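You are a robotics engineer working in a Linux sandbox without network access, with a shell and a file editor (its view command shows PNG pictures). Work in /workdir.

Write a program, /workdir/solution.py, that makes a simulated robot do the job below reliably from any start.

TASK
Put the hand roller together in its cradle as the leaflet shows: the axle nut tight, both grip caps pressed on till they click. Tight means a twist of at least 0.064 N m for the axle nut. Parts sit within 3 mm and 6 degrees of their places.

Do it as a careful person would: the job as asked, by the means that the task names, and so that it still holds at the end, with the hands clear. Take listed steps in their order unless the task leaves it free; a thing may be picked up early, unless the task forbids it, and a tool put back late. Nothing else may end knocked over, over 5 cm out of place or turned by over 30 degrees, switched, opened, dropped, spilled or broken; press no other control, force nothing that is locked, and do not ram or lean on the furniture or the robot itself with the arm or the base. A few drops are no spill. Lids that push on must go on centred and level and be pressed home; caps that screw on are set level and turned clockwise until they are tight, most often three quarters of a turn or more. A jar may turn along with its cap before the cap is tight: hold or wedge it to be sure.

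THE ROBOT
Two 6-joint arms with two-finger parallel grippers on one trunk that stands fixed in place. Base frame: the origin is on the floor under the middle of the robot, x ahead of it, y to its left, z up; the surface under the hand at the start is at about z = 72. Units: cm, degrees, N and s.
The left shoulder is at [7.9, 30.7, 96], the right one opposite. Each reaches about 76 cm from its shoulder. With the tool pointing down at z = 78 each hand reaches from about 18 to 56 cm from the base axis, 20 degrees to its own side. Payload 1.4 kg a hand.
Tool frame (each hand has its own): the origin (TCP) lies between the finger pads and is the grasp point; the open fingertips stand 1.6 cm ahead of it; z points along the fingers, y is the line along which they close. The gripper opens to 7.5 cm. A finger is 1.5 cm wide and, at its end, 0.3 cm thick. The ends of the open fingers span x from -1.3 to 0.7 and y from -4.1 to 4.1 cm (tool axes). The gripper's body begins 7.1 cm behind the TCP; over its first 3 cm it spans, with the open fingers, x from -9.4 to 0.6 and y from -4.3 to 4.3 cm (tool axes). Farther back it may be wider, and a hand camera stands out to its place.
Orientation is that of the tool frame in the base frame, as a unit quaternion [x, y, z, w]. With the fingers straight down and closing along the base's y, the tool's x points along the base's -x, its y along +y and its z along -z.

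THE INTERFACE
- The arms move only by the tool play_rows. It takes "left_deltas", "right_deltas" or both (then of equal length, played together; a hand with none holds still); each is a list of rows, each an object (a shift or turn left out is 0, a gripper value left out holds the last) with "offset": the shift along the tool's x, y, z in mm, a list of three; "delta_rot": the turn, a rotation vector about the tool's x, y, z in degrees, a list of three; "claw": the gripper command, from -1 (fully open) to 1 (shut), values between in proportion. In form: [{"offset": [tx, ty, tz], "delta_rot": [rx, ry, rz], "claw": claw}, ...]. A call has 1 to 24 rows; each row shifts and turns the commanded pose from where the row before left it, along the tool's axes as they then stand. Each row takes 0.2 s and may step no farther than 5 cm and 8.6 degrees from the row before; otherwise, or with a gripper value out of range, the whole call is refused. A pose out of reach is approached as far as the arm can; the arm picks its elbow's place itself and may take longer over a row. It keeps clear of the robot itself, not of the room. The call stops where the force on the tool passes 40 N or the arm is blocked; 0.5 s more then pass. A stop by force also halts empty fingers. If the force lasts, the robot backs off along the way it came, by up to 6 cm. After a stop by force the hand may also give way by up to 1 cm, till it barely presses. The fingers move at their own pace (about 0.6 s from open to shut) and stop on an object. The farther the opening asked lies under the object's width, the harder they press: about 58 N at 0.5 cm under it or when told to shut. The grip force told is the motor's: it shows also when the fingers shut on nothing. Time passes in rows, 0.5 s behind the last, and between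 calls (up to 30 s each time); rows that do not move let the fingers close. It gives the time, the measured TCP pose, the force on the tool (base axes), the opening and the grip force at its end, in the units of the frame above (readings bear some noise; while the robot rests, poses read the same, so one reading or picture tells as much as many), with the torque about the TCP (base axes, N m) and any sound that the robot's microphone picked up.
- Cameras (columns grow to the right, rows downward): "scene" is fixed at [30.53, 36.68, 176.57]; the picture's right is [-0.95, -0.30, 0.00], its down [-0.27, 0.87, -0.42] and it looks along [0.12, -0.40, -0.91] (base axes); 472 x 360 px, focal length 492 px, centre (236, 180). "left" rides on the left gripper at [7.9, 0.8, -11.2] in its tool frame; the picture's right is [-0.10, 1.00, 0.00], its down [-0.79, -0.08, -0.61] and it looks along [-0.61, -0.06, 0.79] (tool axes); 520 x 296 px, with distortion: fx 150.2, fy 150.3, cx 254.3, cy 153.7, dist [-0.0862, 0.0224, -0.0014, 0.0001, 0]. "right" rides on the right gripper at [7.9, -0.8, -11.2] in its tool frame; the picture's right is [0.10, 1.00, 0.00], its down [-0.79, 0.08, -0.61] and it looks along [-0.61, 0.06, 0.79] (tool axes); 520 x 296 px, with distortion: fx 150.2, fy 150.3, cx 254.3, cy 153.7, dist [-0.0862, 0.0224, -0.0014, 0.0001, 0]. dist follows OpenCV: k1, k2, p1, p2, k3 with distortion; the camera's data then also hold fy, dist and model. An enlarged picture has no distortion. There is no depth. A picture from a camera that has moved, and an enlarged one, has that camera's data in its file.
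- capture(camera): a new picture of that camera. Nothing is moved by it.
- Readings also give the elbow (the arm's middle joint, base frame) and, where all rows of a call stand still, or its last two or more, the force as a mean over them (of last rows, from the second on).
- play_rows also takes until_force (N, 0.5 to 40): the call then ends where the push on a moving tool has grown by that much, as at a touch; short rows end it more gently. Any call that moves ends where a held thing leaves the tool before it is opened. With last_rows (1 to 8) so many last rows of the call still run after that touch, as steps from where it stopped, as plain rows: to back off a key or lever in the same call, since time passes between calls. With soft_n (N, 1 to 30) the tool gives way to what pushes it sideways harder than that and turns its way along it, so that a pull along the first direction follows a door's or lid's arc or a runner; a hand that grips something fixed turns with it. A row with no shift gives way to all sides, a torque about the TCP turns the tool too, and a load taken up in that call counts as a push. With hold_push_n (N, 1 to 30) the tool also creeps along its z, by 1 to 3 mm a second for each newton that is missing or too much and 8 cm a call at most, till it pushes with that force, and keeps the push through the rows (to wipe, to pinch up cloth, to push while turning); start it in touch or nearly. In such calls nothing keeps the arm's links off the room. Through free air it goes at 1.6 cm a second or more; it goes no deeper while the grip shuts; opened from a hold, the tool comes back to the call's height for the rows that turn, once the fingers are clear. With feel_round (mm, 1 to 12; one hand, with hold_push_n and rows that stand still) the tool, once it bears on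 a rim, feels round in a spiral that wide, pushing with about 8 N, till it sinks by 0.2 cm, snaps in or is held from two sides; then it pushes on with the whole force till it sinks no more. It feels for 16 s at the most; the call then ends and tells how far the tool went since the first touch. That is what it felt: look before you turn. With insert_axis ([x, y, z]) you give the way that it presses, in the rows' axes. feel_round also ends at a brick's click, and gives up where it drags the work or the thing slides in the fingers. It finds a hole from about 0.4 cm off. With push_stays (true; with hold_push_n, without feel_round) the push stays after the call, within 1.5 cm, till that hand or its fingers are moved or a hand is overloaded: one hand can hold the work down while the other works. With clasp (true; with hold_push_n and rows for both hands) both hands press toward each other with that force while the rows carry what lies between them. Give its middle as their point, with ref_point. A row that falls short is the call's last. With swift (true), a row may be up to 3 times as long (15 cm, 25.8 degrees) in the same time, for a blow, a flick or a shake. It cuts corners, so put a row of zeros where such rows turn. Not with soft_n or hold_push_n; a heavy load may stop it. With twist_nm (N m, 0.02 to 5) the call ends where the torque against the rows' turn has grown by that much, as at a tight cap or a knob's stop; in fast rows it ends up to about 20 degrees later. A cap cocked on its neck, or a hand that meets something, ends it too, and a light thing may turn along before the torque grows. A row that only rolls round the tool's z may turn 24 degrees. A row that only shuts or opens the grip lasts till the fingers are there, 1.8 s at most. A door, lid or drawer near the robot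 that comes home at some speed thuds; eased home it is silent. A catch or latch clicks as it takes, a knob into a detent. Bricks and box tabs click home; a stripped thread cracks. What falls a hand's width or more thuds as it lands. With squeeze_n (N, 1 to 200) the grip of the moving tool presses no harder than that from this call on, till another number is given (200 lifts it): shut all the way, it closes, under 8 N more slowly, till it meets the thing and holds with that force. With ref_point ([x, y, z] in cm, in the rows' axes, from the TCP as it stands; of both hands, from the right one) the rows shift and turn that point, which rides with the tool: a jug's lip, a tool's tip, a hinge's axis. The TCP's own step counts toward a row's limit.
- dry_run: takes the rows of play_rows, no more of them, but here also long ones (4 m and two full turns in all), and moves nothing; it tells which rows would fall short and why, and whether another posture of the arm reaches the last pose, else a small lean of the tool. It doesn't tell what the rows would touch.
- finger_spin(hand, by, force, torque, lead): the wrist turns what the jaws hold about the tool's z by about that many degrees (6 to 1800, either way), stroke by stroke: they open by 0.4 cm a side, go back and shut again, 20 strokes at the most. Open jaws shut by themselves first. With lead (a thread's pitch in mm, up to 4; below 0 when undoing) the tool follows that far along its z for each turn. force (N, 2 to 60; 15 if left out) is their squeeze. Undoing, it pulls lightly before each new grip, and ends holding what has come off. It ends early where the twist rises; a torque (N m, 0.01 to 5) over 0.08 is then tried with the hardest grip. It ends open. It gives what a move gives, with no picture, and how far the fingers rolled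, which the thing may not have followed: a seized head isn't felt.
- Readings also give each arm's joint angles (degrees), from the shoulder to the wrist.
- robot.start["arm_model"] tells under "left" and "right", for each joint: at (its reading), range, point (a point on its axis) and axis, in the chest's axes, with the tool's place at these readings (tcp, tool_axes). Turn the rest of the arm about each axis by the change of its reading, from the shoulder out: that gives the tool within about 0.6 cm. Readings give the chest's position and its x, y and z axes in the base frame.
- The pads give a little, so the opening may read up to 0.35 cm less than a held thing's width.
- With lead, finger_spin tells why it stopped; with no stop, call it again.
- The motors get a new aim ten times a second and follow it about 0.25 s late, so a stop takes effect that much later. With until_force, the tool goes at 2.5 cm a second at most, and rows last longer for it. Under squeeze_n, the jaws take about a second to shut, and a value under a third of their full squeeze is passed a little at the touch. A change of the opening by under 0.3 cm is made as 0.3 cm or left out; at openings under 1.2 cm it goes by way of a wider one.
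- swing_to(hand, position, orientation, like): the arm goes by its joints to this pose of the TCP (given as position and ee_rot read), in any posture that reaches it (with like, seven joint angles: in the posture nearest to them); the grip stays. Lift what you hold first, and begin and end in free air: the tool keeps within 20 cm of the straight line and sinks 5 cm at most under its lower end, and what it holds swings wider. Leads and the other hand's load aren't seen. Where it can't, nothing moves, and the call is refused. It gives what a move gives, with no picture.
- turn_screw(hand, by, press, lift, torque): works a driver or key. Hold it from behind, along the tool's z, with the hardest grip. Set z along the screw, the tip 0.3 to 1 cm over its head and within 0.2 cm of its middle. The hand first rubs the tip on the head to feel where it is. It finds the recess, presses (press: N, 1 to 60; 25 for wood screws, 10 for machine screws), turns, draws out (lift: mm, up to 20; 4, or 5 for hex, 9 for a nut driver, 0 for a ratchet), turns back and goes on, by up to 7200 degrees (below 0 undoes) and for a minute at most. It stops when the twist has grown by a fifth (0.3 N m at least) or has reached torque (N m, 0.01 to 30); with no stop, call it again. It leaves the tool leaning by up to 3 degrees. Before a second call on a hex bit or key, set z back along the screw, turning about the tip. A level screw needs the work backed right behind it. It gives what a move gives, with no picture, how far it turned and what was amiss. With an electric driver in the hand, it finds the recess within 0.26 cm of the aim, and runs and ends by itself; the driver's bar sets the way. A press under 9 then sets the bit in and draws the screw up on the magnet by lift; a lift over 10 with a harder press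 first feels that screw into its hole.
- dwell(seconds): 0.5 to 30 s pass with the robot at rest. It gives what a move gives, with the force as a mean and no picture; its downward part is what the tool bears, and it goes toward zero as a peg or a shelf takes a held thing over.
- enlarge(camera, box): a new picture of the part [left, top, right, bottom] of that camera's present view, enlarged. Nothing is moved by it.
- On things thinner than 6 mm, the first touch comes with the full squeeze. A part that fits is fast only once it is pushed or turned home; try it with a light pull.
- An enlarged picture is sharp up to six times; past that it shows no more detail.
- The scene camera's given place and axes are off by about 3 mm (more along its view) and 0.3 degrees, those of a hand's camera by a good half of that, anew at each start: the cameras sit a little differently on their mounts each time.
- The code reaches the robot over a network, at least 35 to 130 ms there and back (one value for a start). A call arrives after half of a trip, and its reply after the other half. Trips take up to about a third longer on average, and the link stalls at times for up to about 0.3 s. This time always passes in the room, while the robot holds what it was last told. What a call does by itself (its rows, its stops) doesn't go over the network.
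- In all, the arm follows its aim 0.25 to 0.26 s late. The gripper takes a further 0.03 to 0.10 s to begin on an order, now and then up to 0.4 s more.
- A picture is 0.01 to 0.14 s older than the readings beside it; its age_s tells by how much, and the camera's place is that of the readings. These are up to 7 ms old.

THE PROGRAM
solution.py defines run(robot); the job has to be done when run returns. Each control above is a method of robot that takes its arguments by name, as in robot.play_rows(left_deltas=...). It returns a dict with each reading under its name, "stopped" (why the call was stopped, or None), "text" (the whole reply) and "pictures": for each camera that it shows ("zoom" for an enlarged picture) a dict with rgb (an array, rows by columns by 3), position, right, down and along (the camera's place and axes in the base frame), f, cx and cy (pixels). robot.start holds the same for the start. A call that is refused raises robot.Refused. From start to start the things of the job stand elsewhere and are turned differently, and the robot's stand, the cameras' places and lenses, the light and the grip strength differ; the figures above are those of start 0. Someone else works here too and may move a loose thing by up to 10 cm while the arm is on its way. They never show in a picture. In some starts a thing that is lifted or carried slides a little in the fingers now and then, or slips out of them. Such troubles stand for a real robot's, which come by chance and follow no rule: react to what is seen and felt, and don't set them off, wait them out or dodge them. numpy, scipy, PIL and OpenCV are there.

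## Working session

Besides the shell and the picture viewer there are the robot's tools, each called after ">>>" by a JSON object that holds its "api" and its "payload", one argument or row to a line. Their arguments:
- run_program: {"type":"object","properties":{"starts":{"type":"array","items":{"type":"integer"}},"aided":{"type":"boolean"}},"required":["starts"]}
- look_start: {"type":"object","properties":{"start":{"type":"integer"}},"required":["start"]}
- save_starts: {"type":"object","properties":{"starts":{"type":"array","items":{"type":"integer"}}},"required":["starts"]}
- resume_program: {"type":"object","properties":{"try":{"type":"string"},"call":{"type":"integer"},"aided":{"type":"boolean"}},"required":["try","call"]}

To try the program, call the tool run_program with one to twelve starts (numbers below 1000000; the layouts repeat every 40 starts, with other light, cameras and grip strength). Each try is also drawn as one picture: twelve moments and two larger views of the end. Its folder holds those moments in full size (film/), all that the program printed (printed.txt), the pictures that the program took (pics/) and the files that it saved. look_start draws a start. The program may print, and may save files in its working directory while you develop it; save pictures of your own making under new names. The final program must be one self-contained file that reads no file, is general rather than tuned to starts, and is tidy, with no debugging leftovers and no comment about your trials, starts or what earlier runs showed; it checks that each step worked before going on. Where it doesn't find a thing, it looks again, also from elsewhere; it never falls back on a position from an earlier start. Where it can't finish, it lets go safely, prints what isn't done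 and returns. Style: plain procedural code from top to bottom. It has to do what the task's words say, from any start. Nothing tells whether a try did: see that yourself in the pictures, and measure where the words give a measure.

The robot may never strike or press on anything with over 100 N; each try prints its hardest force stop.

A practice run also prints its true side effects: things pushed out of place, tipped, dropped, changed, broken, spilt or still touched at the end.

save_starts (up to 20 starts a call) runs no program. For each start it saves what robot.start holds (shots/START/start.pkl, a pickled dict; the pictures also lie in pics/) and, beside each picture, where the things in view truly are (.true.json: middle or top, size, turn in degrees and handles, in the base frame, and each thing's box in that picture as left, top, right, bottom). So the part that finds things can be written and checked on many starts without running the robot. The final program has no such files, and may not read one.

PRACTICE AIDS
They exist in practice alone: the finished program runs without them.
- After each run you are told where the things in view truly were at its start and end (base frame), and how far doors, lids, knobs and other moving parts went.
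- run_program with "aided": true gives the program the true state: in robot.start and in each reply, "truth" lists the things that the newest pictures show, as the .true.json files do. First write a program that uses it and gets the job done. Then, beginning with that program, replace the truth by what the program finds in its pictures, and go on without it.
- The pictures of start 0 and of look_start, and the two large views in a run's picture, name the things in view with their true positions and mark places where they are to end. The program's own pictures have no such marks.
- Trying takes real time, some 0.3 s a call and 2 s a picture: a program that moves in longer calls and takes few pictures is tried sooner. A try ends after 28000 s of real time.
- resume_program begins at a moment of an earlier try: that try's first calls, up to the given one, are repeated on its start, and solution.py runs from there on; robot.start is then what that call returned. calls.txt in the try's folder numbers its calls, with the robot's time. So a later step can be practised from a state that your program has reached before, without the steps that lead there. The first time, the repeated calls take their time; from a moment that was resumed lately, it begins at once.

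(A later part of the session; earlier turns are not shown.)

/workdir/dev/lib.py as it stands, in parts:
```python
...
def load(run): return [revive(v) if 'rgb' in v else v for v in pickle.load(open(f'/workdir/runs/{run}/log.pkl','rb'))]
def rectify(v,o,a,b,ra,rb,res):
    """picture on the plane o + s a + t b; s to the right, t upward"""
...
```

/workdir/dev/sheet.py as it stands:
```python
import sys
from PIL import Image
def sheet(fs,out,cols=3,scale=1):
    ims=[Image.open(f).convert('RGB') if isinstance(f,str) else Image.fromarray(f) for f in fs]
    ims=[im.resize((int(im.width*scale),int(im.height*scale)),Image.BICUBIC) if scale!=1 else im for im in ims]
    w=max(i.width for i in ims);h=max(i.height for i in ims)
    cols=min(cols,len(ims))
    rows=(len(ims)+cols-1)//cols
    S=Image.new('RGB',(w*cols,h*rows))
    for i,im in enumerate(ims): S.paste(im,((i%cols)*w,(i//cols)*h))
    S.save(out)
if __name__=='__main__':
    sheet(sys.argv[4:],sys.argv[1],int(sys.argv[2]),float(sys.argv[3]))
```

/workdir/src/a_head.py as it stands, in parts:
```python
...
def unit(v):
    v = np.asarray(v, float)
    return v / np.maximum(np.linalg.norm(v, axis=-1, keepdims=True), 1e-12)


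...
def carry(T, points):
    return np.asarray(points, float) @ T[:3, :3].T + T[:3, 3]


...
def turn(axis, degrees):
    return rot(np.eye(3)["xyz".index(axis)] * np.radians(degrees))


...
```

View /workdir/pics/a.png

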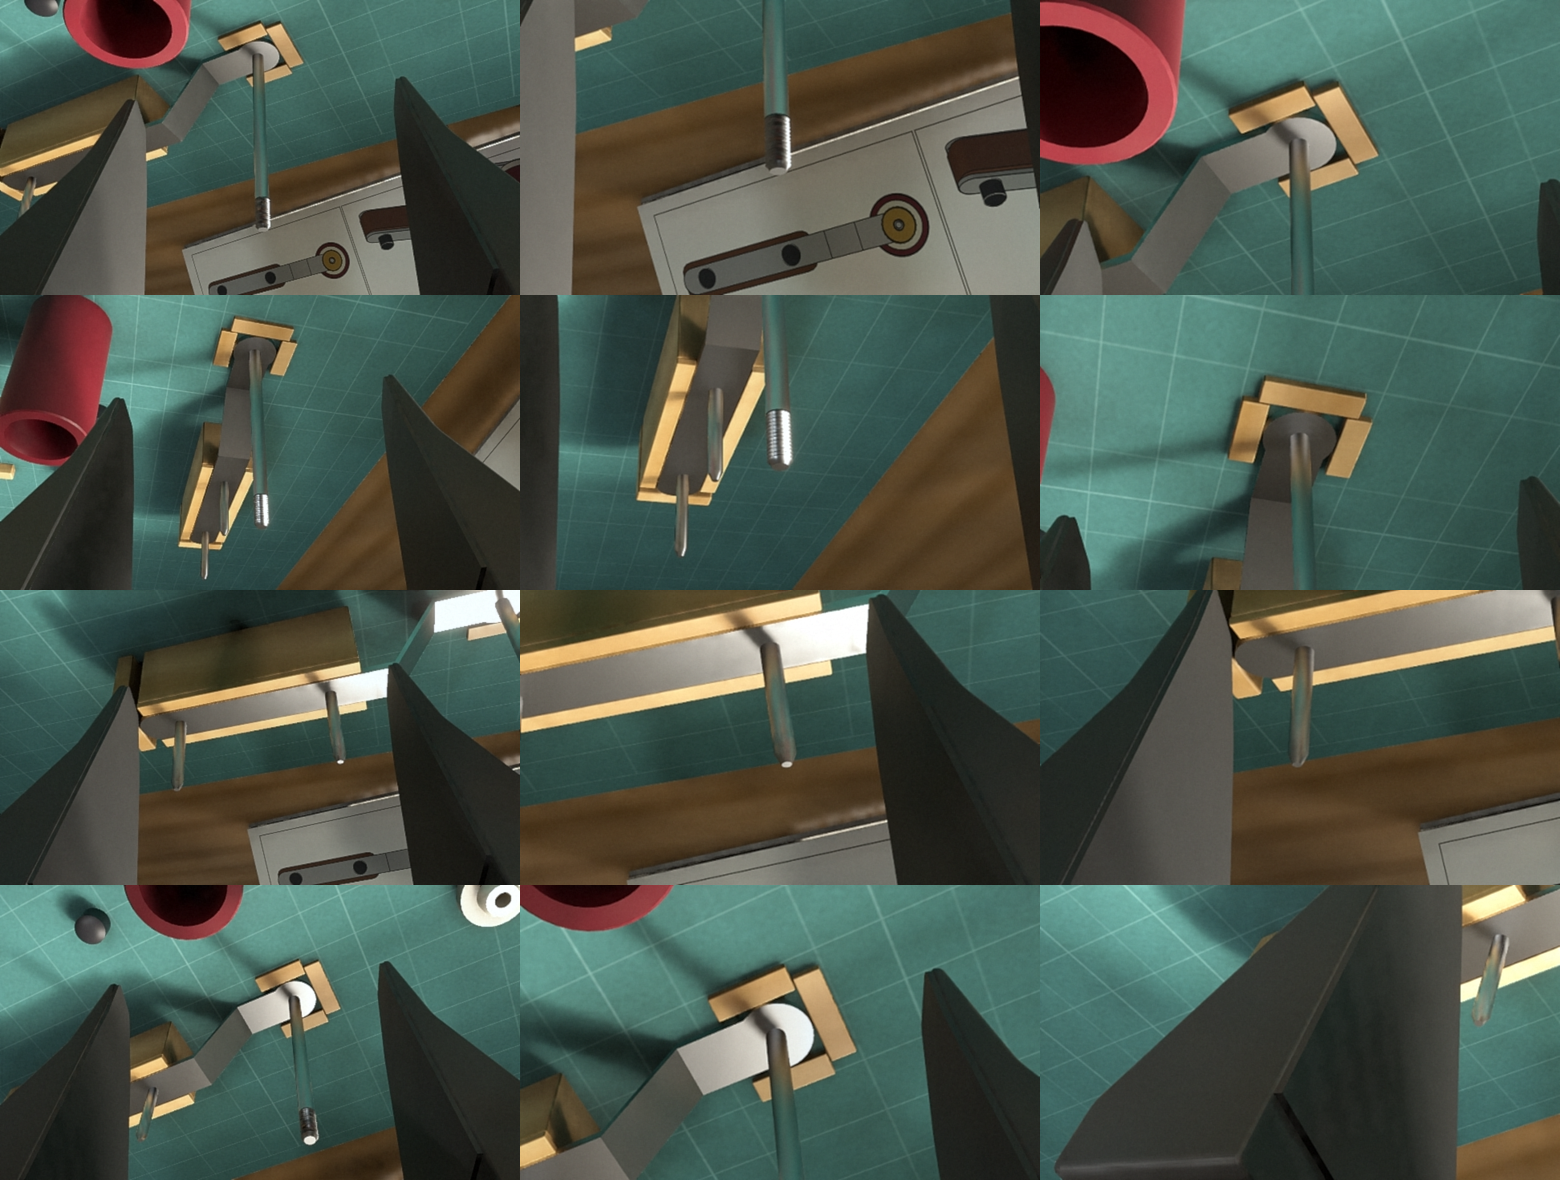

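View /workdir/pics/b.png

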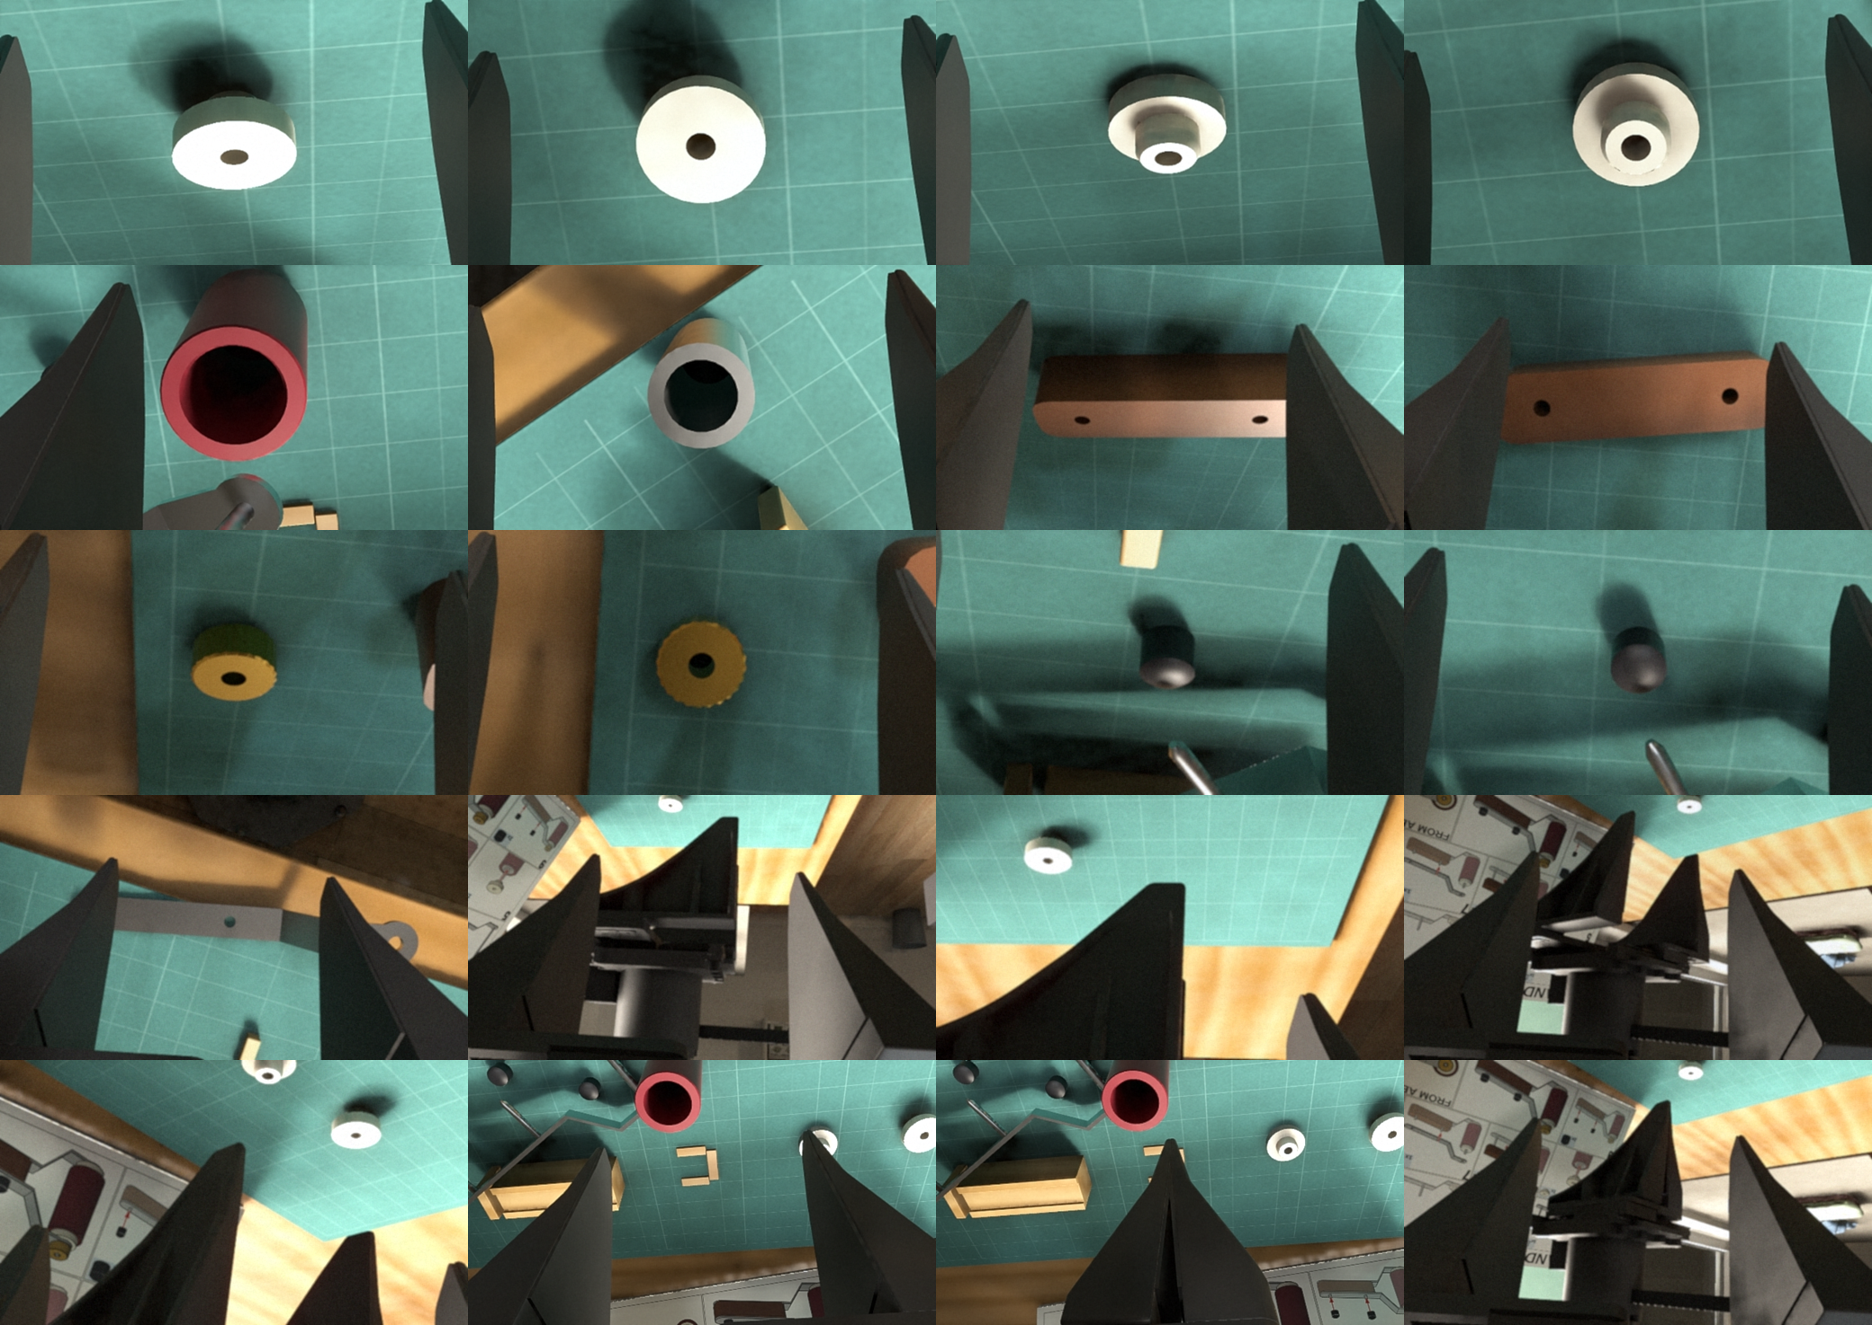

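```bash
cd /workdir/dev; python3 - <<'EOF'
from lib import *
L=load('008_start1')
Y=[0,-1,0];Z=[0,0,1];X=[1,0,0]
a=rectify(L[3],[5.5,0,0],Y,Z,(-8,3),(-.5,11),0.02)
b=rectify(L[15],[5.5,0,0],Y,Z,(-1,13),(-.5,11),0.02)
n=lambda v,p:unit(np.cross(UP,p-v['T'][:3,3]))
p=np.array([5.5,6,0]); c=rectify(L[4],p,n(L[4],p),Z,(-1,1),(7.5,11),0.006)
p=np.array([5.5,-2,0]); d=rectify(L[16],p,n(L[16],p),Z,(-1,1),(4.5,8),0.006)
im1=np.concatenate([a,b],1)
im2=np.concatenate([c,d],1)
S=np.zeros((max(im1.shape[0],im2.shape[0]),im1.shape[1]+im2.shape[1],3),np.uint8);S[:im1.shape[0],:im1.shape[1]]=im1;S[:im2.shape[0],im1.shape[1]:]=im2
sheet([S],'../pics/a.png')
T=L[55]['other']; print(T, L[55]['T'])
g=lambda im:(255*(im/255.)**0.5).astype(np.uint8)
a=rectify(L[55],carry(T,[0,-3.9,0]),T[:3,0],-T[:3,2],(-12,8),(-3,13),0.03)
b=rectify(L[56],carry(T,[0,-3.9,0]),T[:3,0],-T[:3,2],(-5,2),(-2.5,4.5),0.0132)
T=L[61]['tool']
c=rectify(L[61],carry(T,[0.55,0,0]),T[:3,1],-T[:3,2],(-5,5),(-2.5,8),0.02)
sheet([g(a),g(b),g(c)],'../pics/b.png')
EOF
```

```text
[[-1.   -0.   -0.   -5.12]
 [-0.    1.   -0.    7.99]
 [ 0.   -0.   -1.   16.46]
 [ 0.    0.    0.    1.  ]] [[ -0.99  -0.03   0.12  -6.12]
 [  0.1    0.27   0.96 -19.06]
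 [ -0.06   0.96  -0.27  28.35]
 [  0.     0.     0.     1.  ]]
```

View /workdir/pics/a.png

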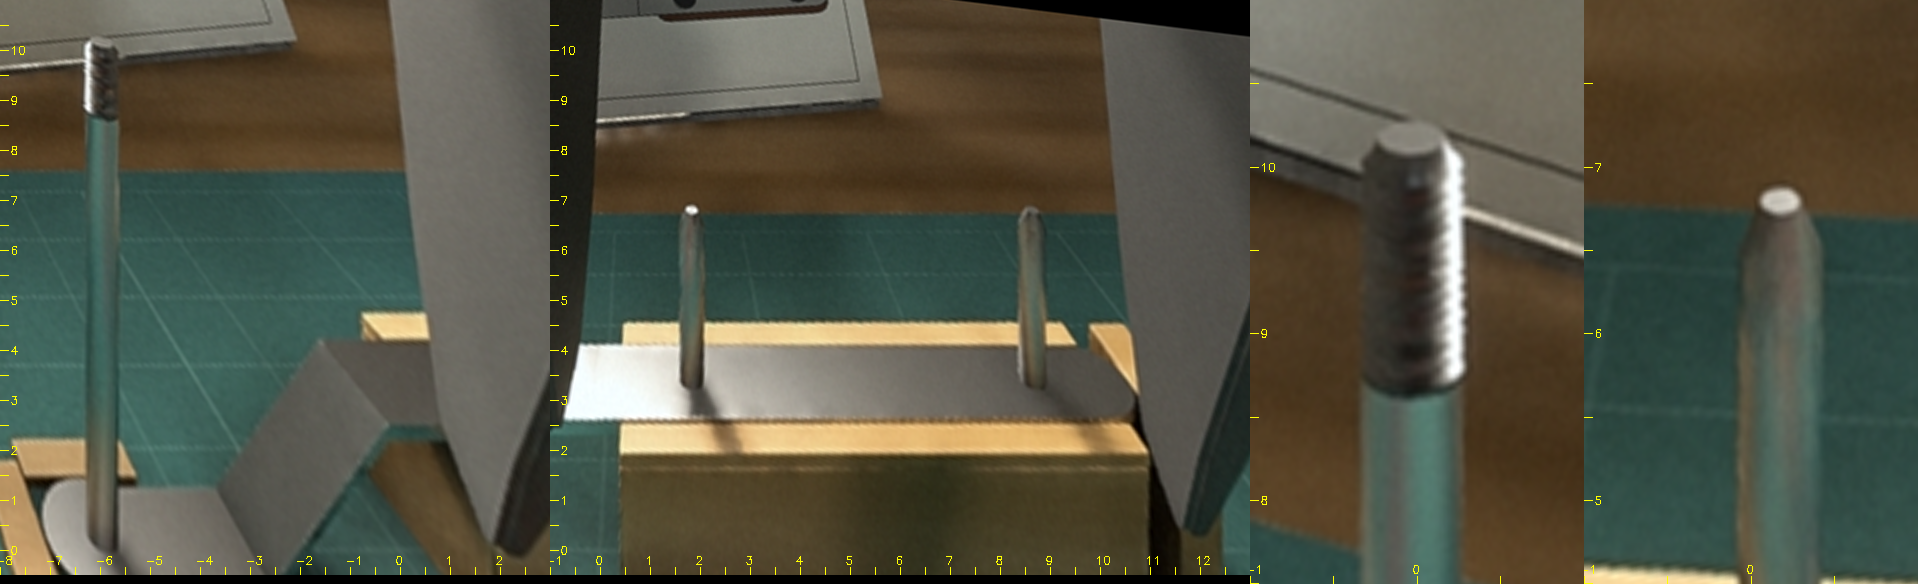

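View /workdir/pics/b.png

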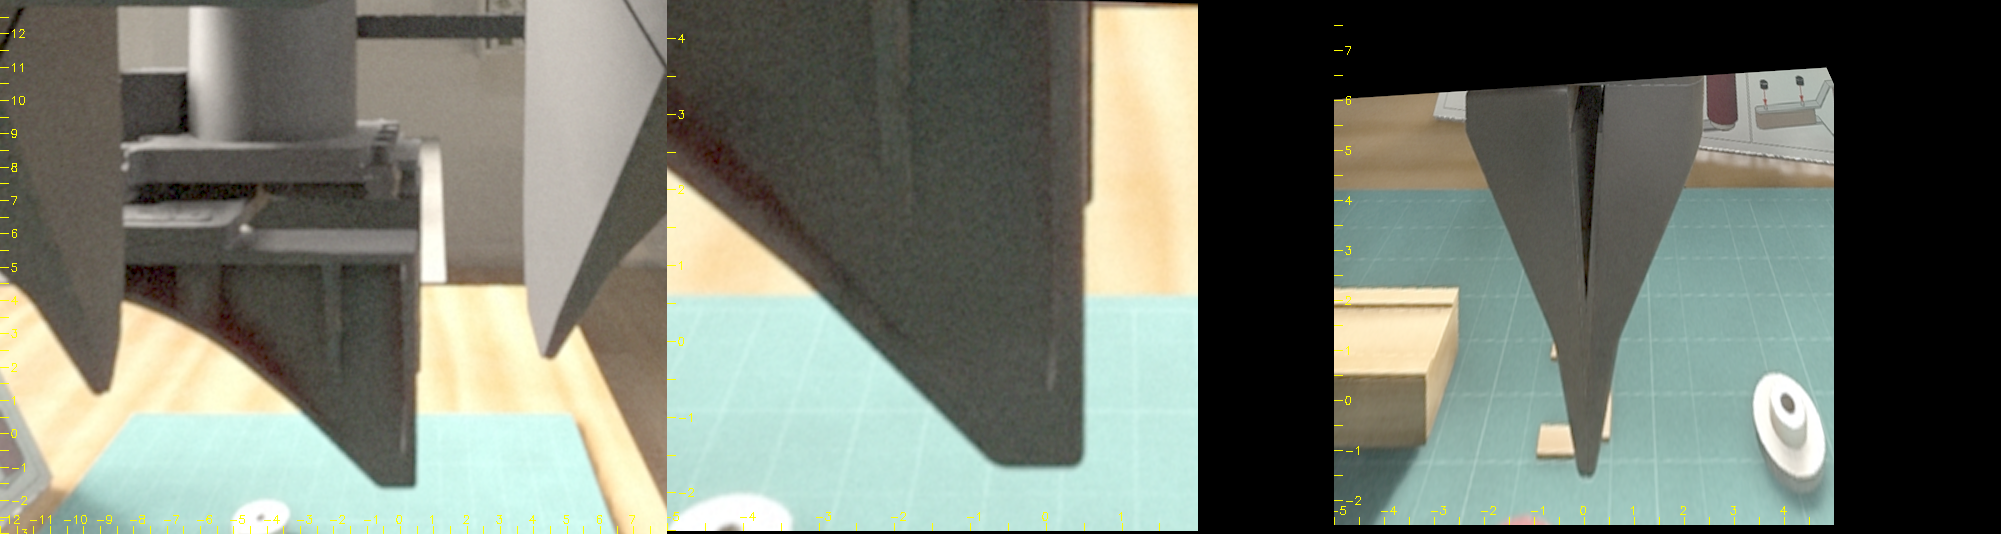

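```bash
cd /workdir/dev; python3 - <<'EOF'
from lib import *
L=load('008_start1')
o=np.array([47.5,8,72.6]);X=[1,0,0];Y=[0,1,0];Z=[0,0,1]
def top(i,p,z,r=2.2,res=0.011): return rectify(L[i],[p[0]-o[0],p[1]-o[1],z],X,Y,(-r,r),(-r,r),res)
def side(i,p,r=2.2,res=0.011):
    p=np.array([p[0]-o[0],p[1]-o[1],0]); return rectify(L[i],p,unit(np.cross(UP,p-L[i]['T'][:3,3])),Z,(-r,r),(-1.4,3),res)
g=lambda im:(255*(im/255.)**0.7).astype(np.uint8)
ims=[top(30,[51,32],1.5),side(28,[51,32]),top(34,[51.7,24.2],1.5),side(32,[51.7,24.2]),top(36,[44,13.7],7),top(38,[32.5,14.5],7),g(top(46,[45.3,-28.3],1)),g(side(44,[45.3,-28.3])),g(side(48,[43.5,1.1],1.2,0.006))[-400:]]
sheet(ims,'../pics/a.png',5)
def along(i,p,yaw,z,ra,rb,res): return rectify(L[i],[p[0]-o[0],p[1]-o[1],z],turn('z',yaw)[:,0],turn('z',yaw)[:,1],ra,rb,res)
ims=[along(42,[42.4,-18.8],99,2.2,(-6,6),(-2,2),0.012),along(52,[31.3,-3.3],-76,0.2,(-10,10),(-2,2),0.02),along(52,[31.3,-3.3],-76,3.4,(-10,10),(-2,2),0.02),rectify(L[24],[5.5,6,0.2],[0,-1,0],X,(-3,9),(-2.4,2.4),0.012)]
sheet(ims,'../pics/b.png',2)
EOF
```

```text
(no output)
```

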